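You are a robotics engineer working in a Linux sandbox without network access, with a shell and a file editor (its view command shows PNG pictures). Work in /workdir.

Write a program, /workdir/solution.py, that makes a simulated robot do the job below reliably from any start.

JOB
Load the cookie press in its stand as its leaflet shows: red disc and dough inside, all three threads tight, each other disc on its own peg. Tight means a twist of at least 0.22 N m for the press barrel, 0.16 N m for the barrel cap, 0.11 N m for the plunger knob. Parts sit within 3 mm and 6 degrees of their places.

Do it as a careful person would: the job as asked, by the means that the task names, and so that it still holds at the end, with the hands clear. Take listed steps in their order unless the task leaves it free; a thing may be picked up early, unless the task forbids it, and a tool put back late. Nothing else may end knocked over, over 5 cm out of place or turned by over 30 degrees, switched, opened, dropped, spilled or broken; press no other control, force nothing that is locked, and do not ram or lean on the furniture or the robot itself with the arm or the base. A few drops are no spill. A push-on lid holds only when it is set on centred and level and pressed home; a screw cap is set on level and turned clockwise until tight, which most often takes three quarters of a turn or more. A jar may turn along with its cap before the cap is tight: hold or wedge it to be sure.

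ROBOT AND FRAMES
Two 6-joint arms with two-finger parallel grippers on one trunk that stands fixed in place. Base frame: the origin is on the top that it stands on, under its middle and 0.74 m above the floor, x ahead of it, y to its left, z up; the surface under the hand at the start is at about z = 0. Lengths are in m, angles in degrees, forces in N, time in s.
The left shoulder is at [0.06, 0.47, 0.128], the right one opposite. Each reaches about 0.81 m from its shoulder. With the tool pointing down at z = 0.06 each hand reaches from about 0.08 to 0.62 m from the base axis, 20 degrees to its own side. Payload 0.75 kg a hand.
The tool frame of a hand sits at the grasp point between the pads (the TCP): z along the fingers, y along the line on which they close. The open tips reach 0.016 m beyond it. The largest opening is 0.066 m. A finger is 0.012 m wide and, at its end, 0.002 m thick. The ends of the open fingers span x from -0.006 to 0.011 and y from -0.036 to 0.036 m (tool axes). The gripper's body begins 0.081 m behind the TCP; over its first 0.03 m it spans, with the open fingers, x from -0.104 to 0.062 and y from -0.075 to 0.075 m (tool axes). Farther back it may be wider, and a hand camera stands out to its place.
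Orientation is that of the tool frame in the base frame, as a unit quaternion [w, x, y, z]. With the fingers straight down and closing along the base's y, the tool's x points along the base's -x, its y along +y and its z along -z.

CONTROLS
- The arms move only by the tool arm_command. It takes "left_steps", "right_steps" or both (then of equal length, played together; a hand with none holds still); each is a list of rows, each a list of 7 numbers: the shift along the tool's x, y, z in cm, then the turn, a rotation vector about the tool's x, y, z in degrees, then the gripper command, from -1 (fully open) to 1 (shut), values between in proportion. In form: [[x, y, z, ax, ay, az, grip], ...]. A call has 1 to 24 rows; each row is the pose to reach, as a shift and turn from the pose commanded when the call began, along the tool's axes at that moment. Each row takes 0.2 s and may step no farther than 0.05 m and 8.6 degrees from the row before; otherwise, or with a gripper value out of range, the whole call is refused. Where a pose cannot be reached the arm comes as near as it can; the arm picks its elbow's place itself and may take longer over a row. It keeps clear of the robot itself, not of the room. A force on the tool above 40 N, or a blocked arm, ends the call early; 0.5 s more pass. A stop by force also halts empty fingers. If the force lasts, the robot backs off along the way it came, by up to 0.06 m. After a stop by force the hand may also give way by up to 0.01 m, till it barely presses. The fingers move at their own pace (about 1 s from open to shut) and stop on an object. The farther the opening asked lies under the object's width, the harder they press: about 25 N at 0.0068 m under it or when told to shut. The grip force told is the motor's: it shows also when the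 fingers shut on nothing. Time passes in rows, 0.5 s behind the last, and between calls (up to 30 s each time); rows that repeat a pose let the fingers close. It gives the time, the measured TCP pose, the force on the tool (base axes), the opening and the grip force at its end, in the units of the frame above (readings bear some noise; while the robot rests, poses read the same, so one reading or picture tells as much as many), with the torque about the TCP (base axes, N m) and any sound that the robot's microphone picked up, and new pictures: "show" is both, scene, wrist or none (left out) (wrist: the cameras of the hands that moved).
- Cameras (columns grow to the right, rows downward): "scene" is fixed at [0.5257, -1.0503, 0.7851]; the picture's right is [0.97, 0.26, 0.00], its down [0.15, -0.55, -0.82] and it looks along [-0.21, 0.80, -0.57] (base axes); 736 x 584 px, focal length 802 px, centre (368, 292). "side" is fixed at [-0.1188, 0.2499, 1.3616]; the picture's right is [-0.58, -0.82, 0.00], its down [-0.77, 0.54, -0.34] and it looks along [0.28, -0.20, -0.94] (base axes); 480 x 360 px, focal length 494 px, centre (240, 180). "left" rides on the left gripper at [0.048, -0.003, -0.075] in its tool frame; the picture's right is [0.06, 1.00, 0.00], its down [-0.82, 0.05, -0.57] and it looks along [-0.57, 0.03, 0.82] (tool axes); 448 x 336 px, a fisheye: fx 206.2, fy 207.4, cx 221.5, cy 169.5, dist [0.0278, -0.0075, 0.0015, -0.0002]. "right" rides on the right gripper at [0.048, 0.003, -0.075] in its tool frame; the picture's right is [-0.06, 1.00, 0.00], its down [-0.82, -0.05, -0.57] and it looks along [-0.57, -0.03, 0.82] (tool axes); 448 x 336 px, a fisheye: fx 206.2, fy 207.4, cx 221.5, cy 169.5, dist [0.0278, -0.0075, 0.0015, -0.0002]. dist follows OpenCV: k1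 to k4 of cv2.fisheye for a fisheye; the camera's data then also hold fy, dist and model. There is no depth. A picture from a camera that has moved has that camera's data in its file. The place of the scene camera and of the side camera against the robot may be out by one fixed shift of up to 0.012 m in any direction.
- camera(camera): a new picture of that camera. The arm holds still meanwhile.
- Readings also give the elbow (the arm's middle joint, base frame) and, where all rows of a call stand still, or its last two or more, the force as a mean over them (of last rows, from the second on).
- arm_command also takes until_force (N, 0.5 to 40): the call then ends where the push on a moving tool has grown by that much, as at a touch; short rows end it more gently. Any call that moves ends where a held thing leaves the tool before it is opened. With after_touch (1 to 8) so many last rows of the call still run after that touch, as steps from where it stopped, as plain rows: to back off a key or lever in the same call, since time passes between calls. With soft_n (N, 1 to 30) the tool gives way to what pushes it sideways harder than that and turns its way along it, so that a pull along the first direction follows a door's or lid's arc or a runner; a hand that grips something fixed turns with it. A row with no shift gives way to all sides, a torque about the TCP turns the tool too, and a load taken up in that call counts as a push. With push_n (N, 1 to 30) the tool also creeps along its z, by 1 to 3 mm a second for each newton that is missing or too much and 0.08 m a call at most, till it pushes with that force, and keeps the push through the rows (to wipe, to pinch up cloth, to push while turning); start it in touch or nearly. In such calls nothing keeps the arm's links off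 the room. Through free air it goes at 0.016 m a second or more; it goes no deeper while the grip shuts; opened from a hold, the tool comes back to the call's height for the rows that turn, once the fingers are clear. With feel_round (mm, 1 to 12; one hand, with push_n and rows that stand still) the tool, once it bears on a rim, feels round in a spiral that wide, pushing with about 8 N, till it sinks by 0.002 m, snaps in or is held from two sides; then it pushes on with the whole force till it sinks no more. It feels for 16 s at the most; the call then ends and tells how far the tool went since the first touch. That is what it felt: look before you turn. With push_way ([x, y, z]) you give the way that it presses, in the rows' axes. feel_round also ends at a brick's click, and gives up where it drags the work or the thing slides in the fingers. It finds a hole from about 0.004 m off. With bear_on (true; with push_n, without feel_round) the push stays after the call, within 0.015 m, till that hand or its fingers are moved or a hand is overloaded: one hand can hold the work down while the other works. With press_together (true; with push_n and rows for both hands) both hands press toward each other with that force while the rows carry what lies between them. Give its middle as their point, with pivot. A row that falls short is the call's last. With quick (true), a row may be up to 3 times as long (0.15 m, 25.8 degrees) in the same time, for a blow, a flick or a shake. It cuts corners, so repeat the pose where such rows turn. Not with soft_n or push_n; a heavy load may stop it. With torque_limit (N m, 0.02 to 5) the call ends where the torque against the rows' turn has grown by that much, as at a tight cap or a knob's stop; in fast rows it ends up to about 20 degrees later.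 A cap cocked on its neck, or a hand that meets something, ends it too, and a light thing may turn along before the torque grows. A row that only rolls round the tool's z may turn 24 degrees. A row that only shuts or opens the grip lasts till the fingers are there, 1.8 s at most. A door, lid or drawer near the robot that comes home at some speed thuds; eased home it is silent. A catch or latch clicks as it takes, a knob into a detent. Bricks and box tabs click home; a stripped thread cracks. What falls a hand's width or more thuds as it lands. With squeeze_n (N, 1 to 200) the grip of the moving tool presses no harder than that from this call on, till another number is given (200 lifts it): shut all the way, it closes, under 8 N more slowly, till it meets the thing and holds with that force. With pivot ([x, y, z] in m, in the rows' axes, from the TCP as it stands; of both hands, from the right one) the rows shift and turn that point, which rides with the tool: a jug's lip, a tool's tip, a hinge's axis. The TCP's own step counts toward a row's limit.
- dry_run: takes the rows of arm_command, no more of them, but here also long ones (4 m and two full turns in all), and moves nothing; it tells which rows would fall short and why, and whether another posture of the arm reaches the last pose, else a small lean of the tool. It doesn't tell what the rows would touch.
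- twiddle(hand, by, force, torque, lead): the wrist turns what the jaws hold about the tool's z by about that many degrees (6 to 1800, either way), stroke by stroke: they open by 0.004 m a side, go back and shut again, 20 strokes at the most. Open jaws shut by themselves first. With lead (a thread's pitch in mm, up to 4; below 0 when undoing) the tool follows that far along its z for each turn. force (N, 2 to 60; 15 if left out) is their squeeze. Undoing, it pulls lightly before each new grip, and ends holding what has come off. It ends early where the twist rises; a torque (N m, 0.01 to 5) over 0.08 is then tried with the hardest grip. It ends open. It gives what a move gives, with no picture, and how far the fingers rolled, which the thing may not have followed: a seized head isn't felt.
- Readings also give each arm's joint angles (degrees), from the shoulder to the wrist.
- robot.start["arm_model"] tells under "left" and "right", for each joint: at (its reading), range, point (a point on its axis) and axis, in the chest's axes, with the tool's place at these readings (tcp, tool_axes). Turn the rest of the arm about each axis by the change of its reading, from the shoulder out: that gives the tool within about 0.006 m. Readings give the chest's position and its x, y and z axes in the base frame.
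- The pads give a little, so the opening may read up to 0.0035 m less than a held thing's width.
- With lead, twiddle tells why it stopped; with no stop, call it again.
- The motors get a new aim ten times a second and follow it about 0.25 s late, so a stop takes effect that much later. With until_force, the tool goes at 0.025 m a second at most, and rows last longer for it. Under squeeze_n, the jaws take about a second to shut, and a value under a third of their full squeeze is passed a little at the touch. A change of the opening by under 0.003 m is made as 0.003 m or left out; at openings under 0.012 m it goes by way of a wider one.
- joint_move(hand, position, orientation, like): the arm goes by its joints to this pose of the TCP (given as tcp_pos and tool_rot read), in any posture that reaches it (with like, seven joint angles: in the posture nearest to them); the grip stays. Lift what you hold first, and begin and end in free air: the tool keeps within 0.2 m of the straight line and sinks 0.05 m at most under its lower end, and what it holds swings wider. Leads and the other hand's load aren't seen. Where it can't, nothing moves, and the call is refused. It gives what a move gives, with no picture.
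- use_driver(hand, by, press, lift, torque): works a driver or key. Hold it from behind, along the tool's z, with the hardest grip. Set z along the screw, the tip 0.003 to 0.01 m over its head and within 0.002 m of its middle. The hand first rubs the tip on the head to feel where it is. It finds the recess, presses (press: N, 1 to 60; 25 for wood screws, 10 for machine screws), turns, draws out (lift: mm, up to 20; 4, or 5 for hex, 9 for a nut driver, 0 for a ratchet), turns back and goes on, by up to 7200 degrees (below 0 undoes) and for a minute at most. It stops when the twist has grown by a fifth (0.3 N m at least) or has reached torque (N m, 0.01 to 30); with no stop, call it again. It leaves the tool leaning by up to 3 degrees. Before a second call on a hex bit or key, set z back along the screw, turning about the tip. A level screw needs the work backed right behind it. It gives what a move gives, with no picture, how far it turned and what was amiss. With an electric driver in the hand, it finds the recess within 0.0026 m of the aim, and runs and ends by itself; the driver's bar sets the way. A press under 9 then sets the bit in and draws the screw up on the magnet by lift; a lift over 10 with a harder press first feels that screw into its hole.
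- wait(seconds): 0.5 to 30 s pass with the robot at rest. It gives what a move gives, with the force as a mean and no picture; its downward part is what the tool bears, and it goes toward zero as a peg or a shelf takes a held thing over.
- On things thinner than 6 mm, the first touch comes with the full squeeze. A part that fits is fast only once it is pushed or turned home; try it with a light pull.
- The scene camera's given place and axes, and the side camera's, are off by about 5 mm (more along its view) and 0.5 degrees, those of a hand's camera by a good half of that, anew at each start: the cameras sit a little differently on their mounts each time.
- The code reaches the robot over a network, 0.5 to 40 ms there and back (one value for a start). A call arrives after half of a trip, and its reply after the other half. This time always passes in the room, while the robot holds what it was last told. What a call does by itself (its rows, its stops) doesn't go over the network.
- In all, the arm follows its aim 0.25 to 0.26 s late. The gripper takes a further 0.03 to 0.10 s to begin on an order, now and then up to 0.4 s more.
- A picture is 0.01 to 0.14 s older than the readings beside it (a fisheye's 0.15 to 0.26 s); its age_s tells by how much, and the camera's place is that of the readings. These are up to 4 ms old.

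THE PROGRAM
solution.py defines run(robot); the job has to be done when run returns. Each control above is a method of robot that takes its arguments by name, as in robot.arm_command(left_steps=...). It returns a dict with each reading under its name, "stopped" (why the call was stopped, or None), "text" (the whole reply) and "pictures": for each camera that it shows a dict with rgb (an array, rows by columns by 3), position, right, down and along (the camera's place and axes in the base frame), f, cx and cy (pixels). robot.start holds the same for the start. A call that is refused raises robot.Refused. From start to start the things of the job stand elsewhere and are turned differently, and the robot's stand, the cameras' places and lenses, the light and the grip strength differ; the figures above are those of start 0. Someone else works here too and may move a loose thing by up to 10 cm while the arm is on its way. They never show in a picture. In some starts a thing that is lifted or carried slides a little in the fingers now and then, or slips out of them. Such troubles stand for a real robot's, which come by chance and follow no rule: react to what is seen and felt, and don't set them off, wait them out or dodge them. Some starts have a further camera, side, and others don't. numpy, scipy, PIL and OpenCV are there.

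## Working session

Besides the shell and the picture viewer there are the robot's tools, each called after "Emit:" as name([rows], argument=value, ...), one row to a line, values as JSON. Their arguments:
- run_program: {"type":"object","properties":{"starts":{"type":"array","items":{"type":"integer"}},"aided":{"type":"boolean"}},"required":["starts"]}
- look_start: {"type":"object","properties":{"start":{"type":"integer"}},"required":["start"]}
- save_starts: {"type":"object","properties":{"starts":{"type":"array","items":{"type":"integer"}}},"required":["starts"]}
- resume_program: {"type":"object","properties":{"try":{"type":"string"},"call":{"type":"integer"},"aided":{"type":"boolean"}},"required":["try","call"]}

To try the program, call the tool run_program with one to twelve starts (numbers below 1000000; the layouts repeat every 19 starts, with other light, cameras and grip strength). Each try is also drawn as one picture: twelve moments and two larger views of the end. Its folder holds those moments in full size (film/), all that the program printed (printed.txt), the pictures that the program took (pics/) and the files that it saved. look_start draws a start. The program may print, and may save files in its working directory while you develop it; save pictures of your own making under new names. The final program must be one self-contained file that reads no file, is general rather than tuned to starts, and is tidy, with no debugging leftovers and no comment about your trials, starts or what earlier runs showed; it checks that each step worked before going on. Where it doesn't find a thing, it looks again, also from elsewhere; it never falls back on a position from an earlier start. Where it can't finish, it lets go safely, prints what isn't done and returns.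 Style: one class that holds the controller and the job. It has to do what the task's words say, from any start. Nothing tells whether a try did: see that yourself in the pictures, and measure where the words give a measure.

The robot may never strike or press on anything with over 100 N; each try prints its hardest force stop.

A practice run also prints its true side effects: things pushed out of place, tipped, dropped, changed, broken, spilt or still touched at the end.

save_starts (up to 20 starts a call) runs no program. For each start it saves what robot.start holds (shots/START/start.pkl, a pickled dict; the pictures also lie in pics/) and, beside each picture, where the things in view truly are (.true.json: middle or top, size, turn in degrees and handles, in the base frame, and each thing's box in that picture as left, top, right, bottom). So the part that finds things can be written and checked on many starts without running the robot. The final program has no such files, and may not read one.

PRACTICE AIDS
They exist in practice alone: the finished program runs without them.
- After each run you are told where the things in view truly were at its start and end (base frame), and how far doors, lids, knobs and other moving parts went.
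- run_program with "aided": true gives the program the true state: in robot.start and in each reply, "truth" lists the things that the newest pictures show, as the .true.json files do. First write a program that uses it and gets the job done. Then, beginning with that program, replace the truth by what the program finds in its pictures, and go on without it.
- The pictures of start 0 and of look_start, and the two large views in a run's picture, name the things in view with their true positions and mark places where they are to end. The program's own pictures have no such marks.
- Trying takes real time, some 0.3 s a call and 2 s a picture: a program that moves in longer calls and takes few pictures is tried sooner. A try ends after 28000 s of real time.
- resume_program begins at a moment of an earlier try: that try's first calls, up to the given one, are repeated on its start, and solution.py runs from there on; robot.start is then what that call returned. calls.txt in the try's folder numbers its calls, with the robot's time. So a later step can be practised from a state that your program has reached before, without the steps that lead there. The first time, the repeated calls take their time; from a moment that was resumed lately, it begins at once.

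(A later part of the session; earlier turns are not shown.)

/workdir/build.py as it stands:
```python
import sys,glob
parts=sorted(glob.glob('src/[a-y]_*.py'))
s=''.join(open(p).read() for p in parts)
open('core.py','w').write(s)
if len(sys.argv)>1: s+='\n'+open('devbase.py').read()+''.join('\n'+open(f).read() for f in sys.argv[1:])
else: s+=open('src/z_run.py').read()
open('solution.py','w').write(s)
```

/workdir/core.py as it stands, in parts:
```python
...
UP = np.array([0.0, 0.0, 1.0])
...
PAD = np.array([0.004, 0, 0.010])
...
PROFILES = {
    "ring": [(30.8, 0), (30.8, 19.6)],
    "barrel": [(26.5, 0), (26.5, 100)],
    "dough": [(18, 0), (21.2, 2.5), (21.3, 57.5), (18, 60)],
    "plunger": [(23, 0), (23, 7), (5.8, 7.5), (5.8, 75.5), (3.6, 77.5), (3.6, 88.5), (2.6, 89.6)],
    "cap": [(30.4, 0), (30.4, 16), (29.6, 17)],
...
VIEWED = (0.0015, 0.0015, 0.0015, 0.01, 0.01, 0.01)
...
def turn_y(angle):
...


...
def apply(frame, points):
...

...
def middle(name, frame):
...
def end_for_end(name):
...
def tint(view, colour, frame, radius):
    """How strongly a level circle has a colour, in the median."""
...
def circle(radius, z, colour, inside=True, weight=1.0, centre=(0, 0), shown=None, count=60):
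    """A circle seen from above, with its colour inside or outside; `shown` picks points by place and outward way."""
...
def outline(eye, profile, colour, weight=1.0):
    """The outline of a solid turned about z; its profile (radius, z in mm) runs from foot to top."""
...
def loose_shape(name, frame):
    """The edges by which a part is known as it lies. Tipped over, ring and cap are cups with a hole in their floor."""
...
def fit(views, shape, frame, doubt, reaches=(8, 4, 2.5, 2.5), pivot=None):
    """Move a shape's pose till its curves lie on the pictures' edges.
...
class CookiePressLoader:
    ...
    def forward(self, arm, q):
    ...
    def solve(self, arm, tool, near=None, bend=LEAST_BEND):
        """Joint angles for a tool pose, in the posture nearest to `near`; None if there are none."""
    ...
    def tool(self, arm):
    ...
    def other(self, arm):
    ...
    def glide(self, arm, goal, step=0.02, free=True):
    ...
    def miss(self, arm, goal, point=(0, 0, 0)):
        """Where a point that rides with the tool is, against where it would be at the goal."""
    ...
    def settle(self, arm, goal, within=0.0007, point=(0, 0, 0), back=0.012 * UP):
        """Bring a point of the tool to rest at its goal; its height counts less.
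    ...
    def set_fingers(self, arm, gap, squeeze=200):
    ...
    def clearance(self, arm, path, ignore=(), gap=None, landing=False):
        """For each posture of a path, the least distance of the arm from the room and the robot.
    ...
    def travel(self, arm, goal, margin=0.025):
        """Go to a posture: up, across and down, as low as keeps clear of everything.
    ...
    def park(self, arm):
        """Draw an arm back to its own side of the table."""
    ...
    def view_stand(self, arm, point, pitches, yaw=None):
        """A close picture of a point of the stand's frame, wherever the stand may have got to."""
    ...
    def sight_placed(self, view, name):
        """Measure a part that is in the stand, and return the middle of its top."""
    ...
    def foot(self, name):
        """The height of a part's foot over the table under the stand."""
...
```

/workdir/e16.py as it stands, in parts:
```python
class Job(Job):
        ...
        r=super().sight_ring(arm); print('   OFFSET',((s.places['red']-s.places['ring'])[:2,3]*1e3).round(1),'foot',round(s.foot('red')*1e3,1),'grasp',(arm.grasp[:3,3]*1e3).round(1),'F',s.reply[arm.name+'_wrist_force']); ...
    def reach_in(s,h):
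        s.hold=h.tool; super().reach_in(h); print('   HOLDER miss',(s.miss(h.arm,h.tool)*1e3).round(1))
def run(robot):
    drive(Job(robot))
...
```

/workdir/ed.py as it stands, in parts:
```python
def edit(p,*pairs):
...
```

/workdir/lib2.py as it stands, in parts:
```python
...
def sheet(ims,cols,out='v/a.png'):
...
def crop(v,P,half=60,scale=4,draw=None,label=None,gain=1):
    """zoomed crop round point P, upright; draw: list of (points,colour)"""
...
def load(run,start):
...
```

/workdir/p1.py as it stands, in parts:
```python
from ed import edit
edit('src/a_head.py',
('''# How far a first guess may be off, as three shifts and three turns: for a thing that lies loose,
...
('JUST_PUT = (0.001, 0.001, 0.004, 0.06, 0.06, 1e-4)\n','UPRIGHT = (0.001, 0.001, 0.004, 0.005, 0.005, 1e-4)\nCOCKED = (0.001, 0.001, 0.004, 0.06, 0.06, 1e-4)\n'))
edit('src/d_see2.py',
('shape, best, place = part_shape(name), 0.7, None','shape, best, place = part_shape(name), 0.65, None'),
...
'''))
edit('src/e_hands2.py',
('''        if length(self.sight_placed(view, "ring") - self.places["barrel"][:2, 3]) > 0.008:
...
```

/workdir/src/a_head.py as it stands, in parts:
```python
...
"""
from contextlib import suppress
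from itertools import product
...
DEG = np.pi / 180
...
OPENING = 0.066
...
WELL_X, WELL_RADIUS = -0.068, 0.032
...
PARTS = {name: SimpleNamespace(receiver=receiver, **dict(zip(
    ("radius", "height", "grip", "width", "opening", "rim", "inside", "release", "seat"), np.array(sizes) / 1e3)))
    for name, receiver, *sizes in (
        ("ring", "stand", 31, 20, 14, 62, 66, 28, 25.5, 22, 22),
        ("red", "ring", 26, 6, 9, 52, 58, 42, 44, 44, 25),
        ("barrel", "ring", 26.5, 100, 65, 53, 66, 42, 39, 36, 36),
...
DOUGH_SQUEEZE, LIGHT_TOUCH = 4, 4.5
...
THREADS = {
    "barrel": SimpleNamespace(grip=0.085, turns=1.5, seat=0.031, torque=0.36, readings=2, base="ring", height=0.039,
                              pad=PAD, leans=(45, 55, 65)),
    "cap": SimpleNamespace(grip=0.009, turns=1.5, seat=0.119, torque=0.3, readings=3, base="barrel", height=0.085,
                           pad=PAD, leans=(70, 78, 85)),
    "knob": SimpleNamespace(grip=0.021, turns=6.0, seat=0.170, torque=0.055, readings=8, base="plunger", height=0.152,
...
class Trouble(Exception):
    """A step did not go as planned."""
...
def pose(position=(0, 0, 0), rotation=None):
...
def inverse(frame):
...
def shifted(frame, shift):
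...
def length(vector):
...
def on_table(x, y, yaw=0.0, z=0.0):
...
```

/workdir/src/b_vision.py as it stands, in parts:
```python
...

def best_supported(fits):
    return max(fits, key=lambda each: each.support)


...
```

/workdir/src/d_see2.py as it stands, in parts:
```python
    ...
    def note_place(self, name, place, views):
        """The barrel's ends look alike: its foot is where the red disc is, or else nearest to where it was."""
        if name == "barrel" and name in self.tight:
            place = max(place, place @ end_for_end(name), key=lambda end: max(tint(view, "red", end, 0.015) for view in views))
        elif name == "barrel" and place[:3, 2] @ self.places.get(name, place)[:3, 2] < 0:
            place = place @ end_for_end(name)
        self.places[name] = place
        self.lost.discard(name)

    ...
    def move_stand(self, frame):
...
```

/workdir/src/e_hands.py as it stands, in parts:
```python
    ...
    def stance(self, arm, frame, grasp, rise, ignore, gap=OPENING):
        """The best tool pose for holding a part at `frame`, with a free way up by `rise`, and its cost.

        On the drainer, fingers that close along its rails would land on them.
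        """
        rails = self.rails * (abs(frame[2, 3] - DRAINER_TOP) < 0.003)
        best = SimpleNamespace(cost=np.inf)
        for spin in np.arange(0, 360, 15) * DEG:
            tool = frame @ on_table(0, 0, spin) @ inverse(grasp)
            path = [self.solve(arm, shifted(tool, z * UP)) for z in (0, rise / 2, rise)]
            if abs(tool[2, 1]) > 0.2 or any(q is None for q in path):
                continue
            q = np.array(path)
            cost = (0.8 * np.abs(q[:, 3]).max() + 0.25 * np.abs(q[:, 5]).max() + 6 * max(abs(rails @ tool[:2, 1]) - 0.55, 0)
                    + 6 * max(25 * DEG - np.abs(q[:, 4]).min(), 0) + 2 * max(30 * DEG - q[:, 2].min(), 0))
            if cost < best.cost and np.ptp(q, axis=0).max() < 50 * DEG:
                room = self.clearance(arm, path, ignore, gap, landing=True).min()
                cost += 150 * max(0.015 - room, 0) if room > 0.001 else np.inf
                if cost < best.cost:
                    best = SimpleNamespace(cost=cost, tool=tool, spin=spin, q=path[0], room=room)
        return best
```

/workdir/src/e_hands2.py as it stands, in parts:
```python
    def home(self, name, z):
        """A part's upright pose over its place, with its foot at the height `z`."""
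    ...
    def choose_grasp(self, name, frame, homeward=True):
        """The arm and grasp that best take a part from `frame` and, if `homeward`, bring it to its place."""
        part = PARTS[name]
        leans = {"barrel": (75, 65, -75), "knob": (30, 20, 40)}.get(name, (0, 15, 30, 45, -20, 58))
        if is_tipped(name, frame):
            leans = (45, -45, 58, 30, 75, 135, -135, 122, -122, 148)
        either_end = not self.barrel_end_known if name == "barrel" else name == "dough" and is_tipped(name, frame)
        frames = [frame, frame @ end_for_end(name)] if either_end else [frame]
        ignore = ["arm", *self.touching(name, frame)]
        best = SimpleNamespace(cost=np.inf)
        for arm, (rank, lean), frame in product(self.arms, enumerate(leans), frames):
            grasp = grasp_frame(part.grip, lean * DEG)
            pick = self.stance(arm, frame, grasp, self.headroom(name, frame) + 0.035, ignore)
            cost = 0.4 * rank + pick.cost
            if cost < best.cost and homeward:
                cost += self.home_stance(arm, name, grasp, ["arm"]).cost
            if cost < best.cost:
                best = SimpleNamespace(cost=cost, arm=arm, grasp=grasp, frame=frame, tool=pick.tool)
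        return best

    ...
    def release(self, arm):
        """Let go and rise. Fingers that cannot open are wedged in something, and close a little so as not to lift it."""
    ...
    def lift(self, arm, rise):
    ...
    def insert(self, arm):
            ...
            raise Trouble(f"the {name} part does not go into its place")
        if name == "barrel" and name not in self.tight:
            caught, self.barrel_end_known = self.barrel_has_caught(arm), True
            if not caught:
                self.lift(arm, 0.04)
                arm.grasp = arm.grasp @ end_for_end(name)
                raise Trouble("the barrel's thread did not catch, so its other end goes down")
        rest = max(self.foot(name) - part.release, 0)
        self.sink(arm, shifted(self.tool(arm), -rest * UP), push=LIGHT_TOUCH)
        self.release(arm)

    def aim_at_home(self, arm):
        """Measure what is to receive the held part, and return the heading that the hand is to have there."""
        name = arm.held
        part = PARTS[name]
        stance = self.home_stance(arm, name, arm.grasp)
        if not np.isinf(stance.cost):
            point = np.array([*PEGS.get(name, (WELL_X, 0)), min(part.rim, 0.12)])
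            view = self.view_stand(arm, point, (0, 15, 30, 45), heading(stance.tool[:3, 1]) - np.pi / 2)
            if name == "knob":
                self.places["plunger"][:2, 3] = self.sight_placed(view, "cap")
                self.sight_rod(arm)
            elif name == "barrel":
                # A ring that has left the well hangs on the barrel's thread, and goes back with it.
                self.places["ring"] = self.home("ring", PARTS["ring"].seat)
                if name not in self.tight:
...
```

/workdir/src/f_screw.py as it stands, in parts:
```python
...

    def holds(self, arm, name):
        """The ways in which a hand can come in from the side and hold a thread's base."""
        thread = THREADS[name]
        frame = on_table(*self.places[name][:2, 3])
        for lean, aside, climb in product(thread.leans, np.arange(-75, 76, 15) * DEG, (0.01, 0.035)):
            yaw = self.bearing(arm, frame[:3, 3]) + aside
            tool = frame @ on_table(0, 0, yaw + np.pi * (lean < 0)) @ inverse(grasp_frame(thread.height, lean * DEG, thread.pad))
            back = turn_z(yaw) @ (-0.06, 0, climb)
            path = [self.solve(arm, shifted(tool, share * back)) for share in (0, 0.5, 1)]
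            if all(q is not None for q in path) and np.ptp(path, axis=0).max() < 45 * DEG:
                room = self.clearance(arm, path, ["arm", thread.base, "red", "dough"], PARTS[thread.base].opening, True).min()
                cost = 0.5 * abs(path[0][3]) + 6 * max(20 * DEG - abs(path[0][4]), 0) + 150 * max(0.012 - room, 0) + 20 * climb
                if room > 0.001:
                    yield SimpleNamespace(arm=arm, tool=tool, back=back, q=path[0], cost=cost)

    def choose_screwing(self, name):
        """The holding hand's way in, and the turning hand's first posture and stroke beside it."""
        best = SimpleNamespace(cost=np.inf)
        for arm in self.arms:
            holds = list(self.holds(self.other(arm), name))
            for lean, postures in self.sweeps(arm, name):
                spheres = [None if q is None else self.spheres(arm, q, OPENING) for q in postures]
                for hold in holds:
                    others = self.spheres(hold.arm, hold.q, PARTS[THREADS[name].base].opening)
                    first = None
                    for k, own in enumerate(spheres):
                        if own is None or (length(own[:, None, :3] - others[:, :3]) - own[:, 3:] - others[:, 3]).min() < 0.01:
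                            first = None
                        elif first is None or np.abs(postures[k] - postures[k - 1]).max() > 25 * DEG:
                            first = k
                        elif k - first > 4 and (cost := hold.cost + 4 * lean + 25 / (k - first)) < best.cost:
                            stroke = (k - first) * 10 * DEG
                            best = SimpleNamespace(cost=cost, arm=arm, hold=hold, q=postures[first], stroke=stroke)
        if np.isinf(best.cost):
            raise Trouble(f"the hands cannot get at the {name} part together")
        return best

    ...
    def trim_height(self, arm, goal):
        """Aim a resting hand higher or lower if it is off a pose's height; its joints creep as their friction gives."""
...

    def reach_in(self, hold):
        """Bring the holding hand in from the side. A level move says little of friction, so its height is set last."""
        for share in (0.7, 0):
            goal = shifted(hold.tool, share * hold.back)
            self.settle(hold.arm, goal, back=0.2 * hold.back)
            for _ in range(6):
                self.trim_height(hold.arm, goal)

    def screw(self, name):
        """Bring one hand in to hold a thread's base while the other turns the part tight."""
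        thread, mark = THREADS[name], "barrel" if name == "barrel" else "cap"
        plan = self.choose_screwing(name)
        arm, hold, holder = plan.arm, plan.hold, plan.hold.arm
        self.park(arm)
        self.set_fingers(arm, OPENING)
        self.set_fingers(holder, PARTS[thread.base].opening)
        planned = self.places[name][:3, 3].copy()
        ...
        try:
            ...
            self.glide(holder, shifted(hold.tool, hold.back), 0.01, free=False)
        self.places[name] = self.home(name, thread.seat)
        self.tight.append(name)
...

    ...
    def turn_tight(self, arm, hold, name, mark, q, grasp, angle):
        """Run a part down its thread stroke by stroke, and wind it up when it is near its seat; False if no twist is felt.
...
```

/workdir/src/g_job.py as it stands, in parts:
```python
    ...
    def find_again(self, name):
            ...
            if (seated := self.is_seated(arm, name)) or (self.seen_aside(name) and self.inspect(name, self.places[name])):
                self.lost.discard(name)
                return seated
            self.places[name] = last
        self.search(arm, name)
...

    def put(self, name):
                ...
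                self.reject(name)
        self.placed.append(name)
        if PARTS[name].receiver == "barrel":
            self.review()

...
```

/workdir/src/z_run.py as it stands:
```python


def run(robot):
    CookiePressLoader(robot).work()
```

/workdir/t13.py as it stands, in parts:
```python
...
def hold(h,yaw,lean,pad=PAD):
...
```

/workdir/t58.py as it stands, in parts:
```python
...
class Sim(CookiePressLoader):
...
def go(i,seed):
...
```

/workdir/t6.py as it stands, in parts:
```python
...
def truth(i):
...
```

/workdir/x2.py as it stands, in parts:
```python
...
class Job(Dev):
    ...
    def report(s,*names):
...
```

```bash
cd /workdir && python3 - <<'E'
from ed import edit
edit('src/a_head.py',('from contextlib import suppress','from contextlib import contextmanager, suppress'))
edit('src/e_hands.py',
 ('''        On the drainer, fingers that close along its rails would land on them.
''','''        On the drainer, fingers that close along its rails would land on them. A stretched arm
        has no reach to spare for a part that slides in the fingers.
'''),
 ('2 * max(30 * DEG - q[:, 2].min(), 0))','6 * max(42 * DEG - q[:, 2].min(), 0))'))
edit('src/e_hands2.py',
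 ('"knob": (30, 20, 40)}','"knob": (30, 20, 40, 50)}'),
 ('''push=LIGHT_TOUCH)
        self.release(arm)
''','''push=LIGHT_TOUCH)
        (self.release_dough if name == "dough" else self.release)(arm)

    def release_dough(self, arm):
        """The dough drops the rest of the way and may tip the press over, so the other hand holds the barrel if it can."""
        holder = self.other(arm)
        holds = [hold for hold in self.holds(holder, THREADS["cap"], self.places["barrel"])
                 if self.clearance(holder, [hold.q], ["stand", *self.placed], OPENING)[0] > 0.005]
        if holds:
            with suppress(Trouble), self.reaching_in(min(holds, key=lambda hold: hold.cost), "barrel"):
                self.set_fingers(holder, 0)
                self.release(arm)
        if arm.held:
            self.release(arm)
        with suppress(Trouble):
            self.park(holder)
'''))
edit('src/f_screw.py',
 ('''    def holds(self, arm, name):
        """The ways in which a hand can come in from the side and hold a thread's base."""
        thread = THREADS[name]
        frame = on_table(*self.places[name][:2, 3])
''','''    def holds(self, arm, thread, place):
        """The ways in which a hand can come in from the side and hold a thread's base, whose axis runs through `place`."""
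        frame = on_table(*place[:2, 3])
'''),
 ('''yield SimpleNamespace(arm=arm, tool=tool, back=back, q=path[0], cost=cost)''',
  '''yield SimpleNamespace(arm=arm, thread=thread, axis=frame[:2, 3], tool=tool, back=back, q=path[0], cost=cost)'''),
 ('self.holds(self.other(arm), name))','self.holds(self.other(arm), THREADS[name], self.places[name]))'),
 (('    def reach_in(self, hold):','        self.places[name] = self.home(name, thread.seat)'),'''    @contextmanager
    def reaching_in(self, hold, mark):
        """Have a hand's open fingers round a thread's base, after measuring its axis on the part `mark`.

        A level move says little of the joints' friction, so the height is set last.
        """
        arm, opening = hold.arm, PARTS[hold.thread.base].opening
        self.set_fingers(arm, opening)
        view = self.view_stand(arm, np.array([WELL_X, 0, hold.thread.height]), (30, 15, 45, 0))
        shift = np.r_[self.sight_placed(view, mark) - hold.axis, 0]
        if length(shift) > 0.008:
            raise Trouble(f"the {mark} part has moved")
        hold.tool = shifted(hold.tool, shift)
        self.travel(arm, self.solve(arm, shifted(hold.tool, hold.back)))
        try:
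            for share in (0.7, 0):
                goal = shifted(hold.tool, share * hold.back)
                self.settle(arm, goal, back=0.2 * hold.back)
                for _ in range(6):
                    self.trim_height(arm, goal)
            yield
        finally:
            self.set_fingers(arm, opening)
            self.glide(arm, shifted(hold.tool, hold.back), 0.01, free=False)

    def screw(self, name):
        """Bring one hand in to hold a thread's base while the other turns the part tight."""
        plan, mark = self.choose_screwing(name), "barrel" if name == "barrel" else "cap"
        arm, thread = plan.arm, THREADS[name]
        grasp = inverse(self.forward(arm, plan.q)) @ pose(self.places[name][:3, 3])
        self.park(arm)
        self.set_fingers(arm, OPENING)
        with self.reaching_in(plan.hold, mark):
            try:
                twisted = self.turn_tight(arm, plan.hold, name, mark, plan.q, grasp, plan.stroke)
            finally:
                self.set_fingers(arm, OPENING)
                self.lift(arm, 0.03)
'''))
edit('src/g_job.py',('''                self.lost.discard(name)
                return seated''','''                return seated'''),
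 ('''        self.placed.append(name)
''','''        self.lost.discard(name)
        self.placed.append(name)
'''))
E
cat ed.py; sed -n 112,165p src/f_screw.py
```

```text
def edit(p,*pairs):
    p='/workdir/'+p; s=open(p).read()
    for a,b in pairs:
        if isinstance(a,tuple):
            i=s.index(a[0]); j=s.index(a[1],i) if a[1] else len(s); s=s[:i]+b+s[j:]
        else:
            assert a in s,(p,a); s=s.replace(a,b)
    open(p,'w').write(s)
        self.set_fingers(arm, OPENING)
        return ended

    def trim_height(self, arm, goal):
        """Aim a resting hand higher or lower if it is off a pose's height; its joints creep as their friction gives."""
        if abs(high := self.miss(arm, goal)[2]) > 0.0025:
            self.press(arm, np.clip(high, -0.004, 0.004))

    @contextmanager
    def reaching_in(self, hold, mark):
        """Have a hand's open fingers round a thread's base, after measuring its axis on the part `mark`.

        A level move says little of the joints' friction, so the height is set last.
        """
        arm, opening = hold.arm, PARTS[hold.thread.base].opening
        self.set_fingers(arm, opening)
        view = self.view_stand(arm, np.array([WELL_X, 0, hold.thread.height]), (30, 15, 45, 0))
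        shift = np.r_[self.sight_placed(view, mark) - hold.axis, 0]
        if length(shift) > 0.008:
            raise Trouble(f"the {mark} part has moved")
        hold.tool = shifted(hold.tool, shift)
        self.travel(arm, self.solve(arm, shifted(hold.tool, hold.back)))
        try:
            for share in (0.7, 0):
                goal = shifted(hold.tool, share * hold.back)
                self.settle(arm, goal, back=0.2 * hold.back)
                for _ in range(6):
                    self.trim_height(arm, goal)
            yield
        finally:
            self.set_fingers(arm, opening)
            self.glide(arm, shifted(hold.tool, hold.back), 0.01, free=False)

    def screw(self, name):
        """Bring one hand in to hold a thread's base while the other turns the part tight."""
        plan, mark = self.choose_screwing(name), "barrel" if name == "barrel" else "cap"
        arm, thread = plan.arm, THREADS[name]
        grasp = inverse(self.forward(arm, plan.q)) @ pose(self.places[name][:3, 3])
        self.park(arm)
        self.set_fingers(arm, OPENING)
        with self.reaching_in(plan.hold, mark):
            try:
                twisted = self.turn_tight(arm, plan.hold, name, mark, plan.q, grasp, plan.stroke)
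            finally:
                self.set_fingers(arm, OPENING)
                self.lift(arm, 0.03)
        self.places[name] = self.home(name, thread.seat)
        self.tight.append(name)
        self.withdraw()
        self.check_thread(arm, name, twisted)

    def check_thread(self, arm, name, twisted):
        """Look how far a part has gone down its thread: it may need more turns, or not have caught at all."""
        thread = THREADS[name]
```

```bash
cd /workdir && python3 build.py && python3 - <<'E'
from lib2 import *
import glob,re
for run,st in ((92,140),):
    d=load(run,st)
    V=[v for v in d['views'] if getattr(v,'kind',None)=='near' and v.tag=='barrel']
    for v in V:
        r=np.array(v.truth['red disc']['centre']); E=[v.seen,v.seen@end_for_end('barrel')]
        print(v.n,[(round(length(e[:3,3]-r)*1e3),round(float(tint(v,'red',e,0.015)),2),round(float(tint(v,'red',e@pose(-0.006*UP),0.017)),2)) for e in E])
    sheet([crop(v,middle('barrel',v.seen),70,3,[(apply(e,circle(0.015,0,None,count=24).points),c) for e,c in ((v.seen,(0,255,0)),(v.seen@end_for_end('barrel'),(0,0,255)))],v.n) for v in V[:3]+V[-3:]],3)
E
```

```text
589 [(96, 0.04, 0.05), (5, 0.01, 0.01)]
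592 [(96, 0.01, 0.01), (5, 0.03, 0.04)]
595 [(96, 0.0, 0.01), (5, 0.04, 0.03)]
777 [(61, 0.08, 0.07), (69, 0.03, 0.01)]
780 [(61, -0.0, -0.01), (69, 0.01, 0.01)]
783 [(61, 0.0, -0.01), (69, 0.02, 0.04)]
787 [(19, 0.02, 0.01), (109, 0.09, 0.11)]
790 [(19, 0.01, 0.01), (109, 0.09, 0.1)]
793 [(19, 0.09, 0.08), (109, 0.11, 0.1)]
797 [(401, -0.0, -0.0), (422, -0.04, -0.04)]
800 [(401, 0.0, -0.0), (422, 0.01, 0.01)]
803 [(401, -0.01, -0.01), (422, -0.0, -0.0)]
806 [(121, 0.12, 0.12), (198, 0.01, 0.01)]
809 [(121, 0.12, 0.12), (198, 0.01, 0.0)]
812 [(121, 0.15, 0.14), (198, 0.01, 0.0)]
815 [(6, 0.05, 0.03), (104, 0.06, 0.11)]
818 [(6, 0.06, 0.02), (104, 0.04, 0.07)]
821 [(6, 0.04, 0.02), (104, 0.04, 0.13)]
```

View /workdir/v/a.png

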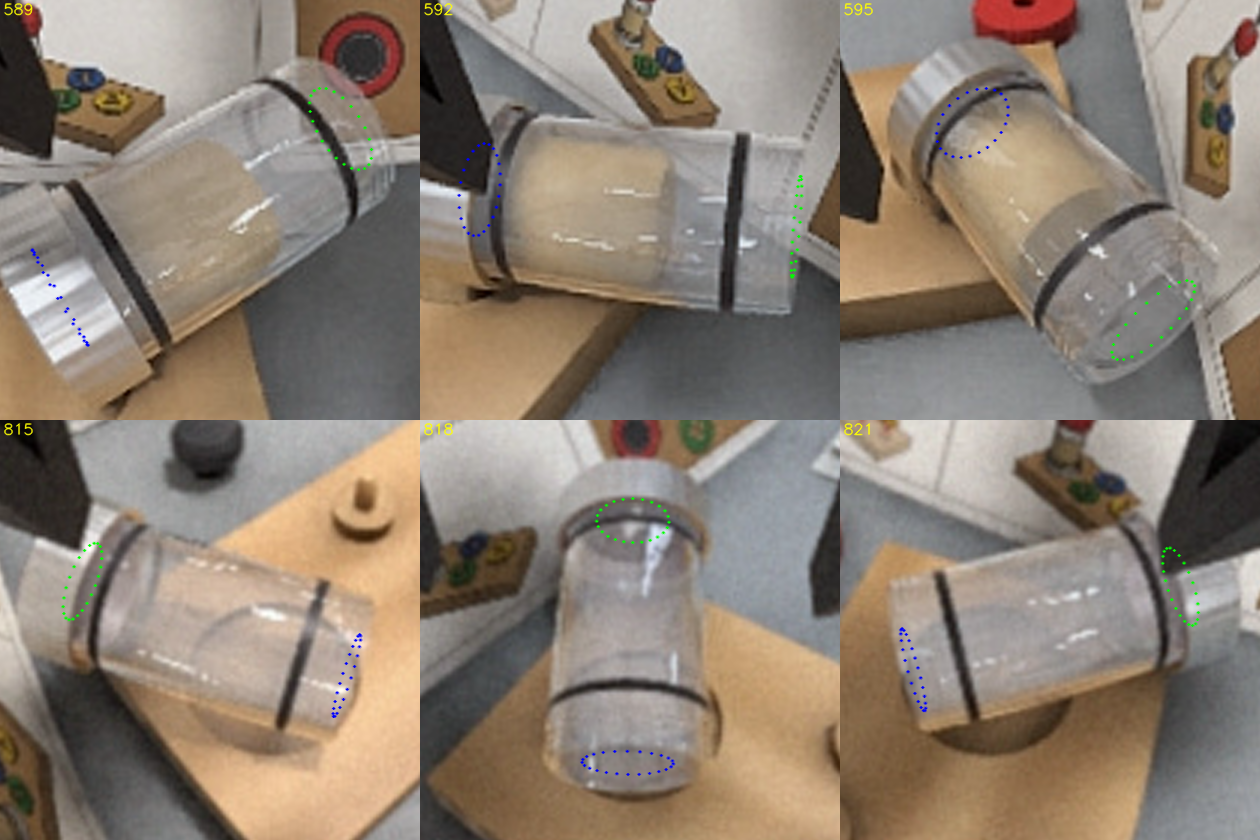

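```bash
cd /workdir && python3 - <<'E'
from lib2 import *
import glob,re,subprocess
L=subprocess.run("grep -l 'INSPECT barrel True' runs/*/log.txt",shell=True,capture_output=True,text=True).stdout.split()
print(L)
for p in L:
    run,st=map(int,re.findall(r'\d+',p))
    d=load(run,st)
    V=[v for v in d['views'] if getattr(v,'kind',None)=='near' and v.tag=='barrel']
    for v in V:
        if length(middle('barrel',v.seen)-v.truth['press barrel']['centre'])>.015: continue
        r=np.array(v.truth['red disc']['centre']); E=[v.seen,v.seen@end_for_end('barrel')]
        print(run,st,v.n,[(round(length(e[:3,3]-r)*1e3),round(float(tint(v,'red',e,0.015)),2),round(float(fit([v],loose_shape('ring',e),e@pose(-0.009*UP),VIEWED,(3,2.5)).share),2),round(float(fit([v],lambda eye:outline(eye,PROFILES['ring'],'any'),e@pose(-0.009*UP),VIEWED,(3,2.5)).share),2)) for e in E])
E
```

```text
['runs/088_start8/log.txt', 'runs/090_start125/log.txt', 'runs/092_start140/log.txt']
88 8 1288 [(227, 0.12, 0.27, 0.35), (251, 0.05, 0.27, 0.41)]
88 8 1291 [(227, 0.12, 0.4, 0.6), (251, 0.11, 0.4, 0.34)]
88 8 1294 [(227, 0.1, 0.34, 0.67), (251, 0.1, 0.27, 0.32)]
90 125 230 [(400, 0.02, 0.26, 0.24), (407, 0.01, 0.15, 0.15)]
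90 125 233 [(400, 0.01, 0.13, 0.19), (407, 0.01, 0.07, 0.07)]
90 125 236 [(400, 0.02, 0.37, 0.37), (407, 0.02, 0.13, 0.13)]
92 140 589 [(96, 0.04, 0.38, 0.33), (5, 0.01, 0.91, 0.91)]
92 140 592 [(96, 0.01, 0.16, 0.16), (5, 0.03, 0.41, 0.51)]
92 140 595 [(96, 0.0, 0.37, 0.37), (5, 0.04, 0.35, 0.48)]
92 140 815 [(6, 0.05, 0.79, 0.79), (104, 0.06, 0.57, 0.57)]
92 140 818 [(6, 0.06, 0.51, 0.59), (104, 0.04, 0.48, 0.48)]
92 140 821 [(6, 0.04, 0.62, 0.62), (104, 0.04, 0.41, 0.41)]
```

```bash
cd /workdir && python3 - <<'E'
from ed import edit
edit('src/b_vision.py',('''def best_supported(fits):''','''def ring_signs(views, foot):
    """How much pictures show of the ring and the red disc at a barrel's foot."""
    ring = foot @ pose((PARTS["ring"].seat - THREADS["barrel"].seat) * UP)
    return sum(fit([view], lambda eye: outline(eye, PROFILES["ring"], "any"), ring, VIEWED, (3, 2.5)).share
               + tint(view, "red", foot, 0.015) for view in views)


def best_supported(fits):'''))
edit('src/d_see2.py',('its foot is where the red disc is, or','its foot is where the ring is, or'),
 ('key=lambda end: max(tint(view, "red", end, 0.015) for view in views))','key=lambda end: ring_signs(views, end))'))
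edit('e16.py',('''    def reach_in(s,h):
        s.hold=h.tool; super().reach_in(h); print('   HOLDER miss',(s.miss(h.arm,h.tool)*1e3).round(1))
''','''    @contextmanager
    def reaching_in(s,h,mark):
        try:
            with super().reaching_in(h,mark):
                s.hold=h.tool; print(f'   [{s.robot.n}] HOLDER miss',(s.miss(h.arm,h.tool)*1e3).round(1)); yield
        except Trouble as e: print('   HOLDER trouble',e); raise
    def release(s,arm):
        n=arm.held
        if n=='dough': print('   DROP holder gap',s.other(arm).gap,'F',s.reply[arm.name+'_wrist_force'],s.reply[arm.name+'_gripper_force'],end=''); s.report('barrel','dough')
        super().release(arm)
        if n=='dough': s.report('barrel','dough')
'''))
E
python3 build.py; cat > t98.py <<'E'
# rehearsal with noise
from t59 import *
import t58
def noisy():
    def setq(s,arm,q):
        arm.read=np.array(q)-arm.offsets+s.rng.normal(0,.04*DEG,6); arm.aim=arm.read
        if arm.held: s.places[arm.held]=s.tool(arm)@arm.grasp
    def sight_held(s,arm):
        first=getattr(arm,'seen',None) is not arm.taken; arm.seen=arm.taken; k=1 if first else .3
        if not first and sys._getframe(1).f_code.co_name=='enter' and 'tool' in sys._getframe(1).f_locals: return
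        arm.grasp=pose(PAD)@pose(s.rng.normal(0,.0015*k,3)*(1,0,1),turn_y(s.rng.normal(0,(1 if arm.held=='barrel' else 2.5)*k*DEG)))@pose(-PAD)@arm.grasp; s.places[arm.held]=s.tool(arm)@arm.grasp
    def track_stand(s,v):
        if not any(a.held for a in s.arms) or v.arm.held: s.move_stand(on_table(*s.rng.normal(0,.001,2))@s.stand)
        return True
    rd=Sim.release_dough; rl=Sim.release
    def release(s,arm):
        if arm.held=='dough' and sys._getframe(1).f_code.co_name=='release_dough' and length(s.tool(s.other(arm))[:3,3]-s.tool(arm)[:3,3])>.12: print('   NO STEADYING',len(sys._getframe(1).f_locals['holds']))
        rl(s,arm)
    sf=Sim.set_fingers
    def set_fingers(s,arm,gap,squeeze=200):
        if gap>0: arm.gap=gap; return
        f=sys._getframe(1).f_locals; n=f.get('name','cap')
        if f.get('holder') is arm: n=THREADS[n].base
        arm.gap=PARTS[n].width-0.001
    Sim.setq,Sim.sight_held,Sim.track_stand,Sim.release,Sim.set_fingers=setq,sight_held,track_stand,release,set_fingers
noisy()
mk=t58.make
def make(i,seed):
    c=mk(i,seed if seed>=100 else 0); c.rng=np.random.default_rng(seed*100+i); D=on_table(*c.rng.normal(0,.005,2))
    c.stand=D@c.stand; c.leaflet=on_table(*c.rng.normal(0,.003,2))@D@c.leaflet; c.places={n:D@F for n,F in c.places.items()}
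    return c
t58.make=make
if __name__=='__main__':
  for seed in eval(sys.argv[2]):
    for i in eval(sys.argv[1]): go(i,seed)
E
nproc; export OMP_NUM_THREADS=1 OPENBLAS_NUM_THREADS=1; for s in 1 2 3 4; do python3 t98.py "range(19)" "[$s]" > /tmp/r$s.txt 2>&1 & done; wait; cat /tmp/r[1-4].txt | grep -v "s$" | cut -c1-230 | head -80
```

```text
2
7 1 well [0.44 0.02] 12s 
     put red: the right hand cannot bring the red part to its place @put>insert>aim_at_home x1
  the right arm has no clear way held None from reaching_in
    [ 77. -26. 135.   0.  25.  -0.] [ 0.14 -0.13  0.18] ['31(room7,sph14)', '27(room7,sph27)', '20(room7,sph23)', '11(room7,sph19)', '7(room7,sph19)', '34(room7,sph19)']
    [  44.   39.   88.   70.   96. -130.] [ 0.23 -0.05  0.1 ] ['11(room18,sph12)', '32(room18,sph12)', '33(room7,sph19)', '18(room7,sph19)', '9(room7,sph19)', '-13(room7,sph19)']
    other [-77.  29.  62.   0.  89.  -2.] [ 0.17 -0.01  0.16]
   NO STEADYING 9
4 2 well [0.33 0.1 ] 13s 
     put red: the right hand cannot bring the red part to its place @put>insert>aim_at_home x1
  the right arm has no clear way held None from reaching_in
    [ 77. -25. 135.   0.  25.  -0.] [ 0.14 -0.13  0.18] ['28(room7,sph14)', '25(room7,sph27)', '19(room7,sph23)', '11(room7,sph19)', '4(room7,sph19)', '30(room7,sph19)']
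    [  45.   39.   88.   70.   96. -130.] [ 0.23 -0.04  0.1 ] ['13(room18,sph12)', '33(room18,sph12)', '33(room7,sph19)', '17(room7,sph19)', '10(room7,sph19)', '-13(room7,sph19)']
    other [-78.  28.  63.   0.  88.  -3.] [ 0.17 -0.02  0.16]
  the right arm has no clear way held None from reaching_in
    [ 76. -37. 125.   0.  62.  -0.] [ 0.12 -0.21  0.24] ['39(room7,sph27)', '39(room7,sph23)', '35(room7,sph19)', '35(room7,sph19)', '44(room7,sph19)', '77(room7,sph19)']
    [ 76. -13. 165.   0. -41.   0.] [ 0.14 -0.16  0.1 ] ['25(room16,sph19)', '25(room16,sph19)', '22(room7,sph14)', '15(room7,sph18)', '10(room7,sph18)', '-4(room7,sph23)']
    other [-81.  36.  51.   1.  79.  -6.] [ 0.15 -0.1   0.16]
   NO STEADYING 44
  the right arm has no clear way held None from reaching_in
    [ 76. -23. 133.   0.  25.  -0.] [ 0.15 -0.12  0.18] ['29(room7,sph14)', '33(room7,sph27)', '27(room7,sph23)', '19(room7,sph21)', '11(room7,sph19)', '29(room7,sph19)']
    [  45.   41.   84.   71.   96. -128.] [ 0.24 -0.03  0.1 ] ['15(room18,sph12)', '35(room18,sph12)', '34(room7,sph19)', '19(room7,sph19)', '11(room7,sph19)', '-9(room7,sph19)']
    other [-76.  24.  69.   0.  83.  -1.] [ 0.18 -0.01  0.16]
  the right arm has no clear way held None from reaching_in
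    [ 76. -25. 135.  -0.  25.  -0.] [ 0.14 -0.13  0.18] ['28(room7,sph14)', '31(room7,sph27)', '25(room7,sph23)', '17(room7,sph21)', '9(room7,sph19)', '29(room7,sph19)']
    [  44.   39.   87.   70.   96. -130.] [ 0.23 -0.04  0.1 ] ['11(room18,sph12)', '32(room18,sph12)', '33(room7,sph19)', '18(room7,sph19)', '11(room7,sph19)', '-10(room7,sph19)']
    other [-77.  27.  65.   0.  84.  -2.] [ 0.17 -0.02  0.16]
```

```bash
cd /workdir && ls -la src && wc -l src/*.py && cat build.py && cat src/g_job.py
```

```text
total 136
drwxr-xr-x  2 agent agent  4096 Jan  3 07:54 .
drwxr-xr-x 16 agent agent  4096 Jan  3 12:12 ..
-rw-r--r--  1 agent agent 10561 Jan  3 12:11 a_head.py
-rw-r--r--  1 agent agent 16018 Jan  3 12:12 b_vision.py
-rw-r--r--  1 agent agent  5989 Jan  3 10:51 b_vision2.py
-rw-r--r--  1 agent agent 19424 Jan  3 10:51 c_motion.py
-rw-r--r--  1 agent agent  8237 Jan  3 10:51 d_see.py
-rw-r--r--  1 agent agent 12169 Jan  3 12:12 d_see2.py
-rw-r--r--  1 agent agent  1498 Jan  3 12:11 e_hands.py
-rw-r--r--  1 agent agent 20297 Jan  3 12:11 e_hands2.py
-rw-r--r--  1 agent agent 11612 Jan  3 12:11 f_screw.py
-rw-r--r--  1 agent agent  4156 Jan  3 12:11 g_job.py
-rw-r--r--  1 agent agent    54 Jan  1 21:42 z_run.py
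   243 src/a_head.py
   319 src/b_vision.py
   103 src/b_vision2.py
   365 src/c_motion.py
   148 src/d_see.py
   217 src/d_see2.py
    25 src/e_hands.py
   382 src/e_hands2.py
   207 src/f_screw.py
    98 src/g_job.py
     4 src/z_run.py
  2111 total
import sys,glob
parts=sorted(glob.glob('src/[a-y]_*.py'))
s=''.join(open(p).read() for p in parts)
open('core.py','w').write(s)
if len(sys.argv)>1: s+='\n'+open('devbase.py').read()+''.join('\n'+open(f).read() for f in sys.argv[1:])
else: s+=open('src/z_run.py').read()
open('solution.py','w').write(s)

    # ------------------------------------------------------------ the job

    def nearest_arm(self, frame):
        return min(self.arms, key=lambda arm: length((self.tool(arm) - frame)[:3, 3]))

    def seen_aside(self, name):
        """Whether a part that isn't in its seat was seen close to it."""
        return not np.allclose(self.places[name][:2], self.home(name, 0)[:2])

    def find_again(self, name):
        """Look for a lost part, first in its seat if it was last over the stand. Returns whether it sits there."""
        arm, last = self.nearest_arm(self.places.get(name, self.stand)), self.places.get(name)
        if last is not None and self.on_stand(last):
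            if (seated := self.is_seated(arm, name)) or (self.seen_aside(name) and self.inspect(name, self.places[name])):
                return seated
            self.places[name] = last
        self.search(arm, name)
        return False

    def put(self, name):
        """Take a part, bring it to its place and see that it sits there."""
        if not ((name in self.lost or name not in self.places) and self.find_again(name)):
            arm = self.take(name)
            self.insert(arm)
            if name == "red" and not self.is_seated(arm, "ring"):
                self.lose(name)
                self.reject("ring")
            if not self.is_seated(arm, name):
                self.reject(name)
        self.lost.discard(name)
        self.placed.append(name)
        if PARTS[name].receiver == "barrel":
            self.review()

    def reject(self, name):
        """A part has to be put in again, and looked for first unless it was seen beside its seat."""
        if name in self.placed:
            self.placed.remove(name)
        if not self.seen_aside(name):
            self.lose(name)
        raise Trouble(f"the {name} part does not sit in its place")

    def withdraw(self):
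        """Free both hands and draw them back, the higher one first."""
        for arm in self.arms:
            if arm.held:
                self.set_down(arm)
            self.set_fingers(arm, OPENING)
        for arm in sorted(self.arms, key=lambda each: -self.tool(each)[2, 3]):
            with suppress(Trouble):
                self.park(arm)

    def review(self):
        """Look whether the open press has been tipped out of its well; then it is put in again, by its barrel."""
        if "barrel" in self.tight and "barrel" in self.placed and "cap" not in self.placed:
            if not self.is_seated(self.nearest_arm(self.stand), "barrel"):
                self.reject("barrel")

    def attempt(self, step):
        """Do a step; after trouble of any kind, withdraw and begin it again."""
        for number in range(1, ATTEMPTS + 1):
            try:
                if number > 1:
                    self.withdraw()
                    self.review()
                return step()
            except Exception as trouble:
                if number == ATTEMPTS:
                    raise
                print(f"Trying again: {trouble}.")

    def steps_left(self):
        """What the leaflet still asks for, in its order."""
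        return [(verb, name) for name in PARTS for verb, done in (("put", self.placed), ("screw", self.tight))
                if name not in done and (verb == "put" or name in THREADS)]

    def advance(self):
        verb, name = self.steps_left()[0]
        (self.put if verb == "put" else self.screw)(name)

    def load_press(self):
        self.attempt(self.calibrate)
        self.attempt(self.take_stock)
        for _ in range(2 * len(PARTS)):
            if self.steps_left():
                self.attempt(self.advance)

    def work(self):
        """Do the job; whatever comes of it, end with empty hands that are out of the way."""
        try:
            self.load_press()
        except Exception as trouble:
            print(f"Giving up: {trouble}.")
        with suppress(Trouble, self.robot.Refused):
            self.withdraw()
        undone = [f"{verb} the {name} part" for verb, name in self.steps_left()]
        print(f"Not done: {', '.join(undone)}." if undone else "The cookie press is loaded.")
```

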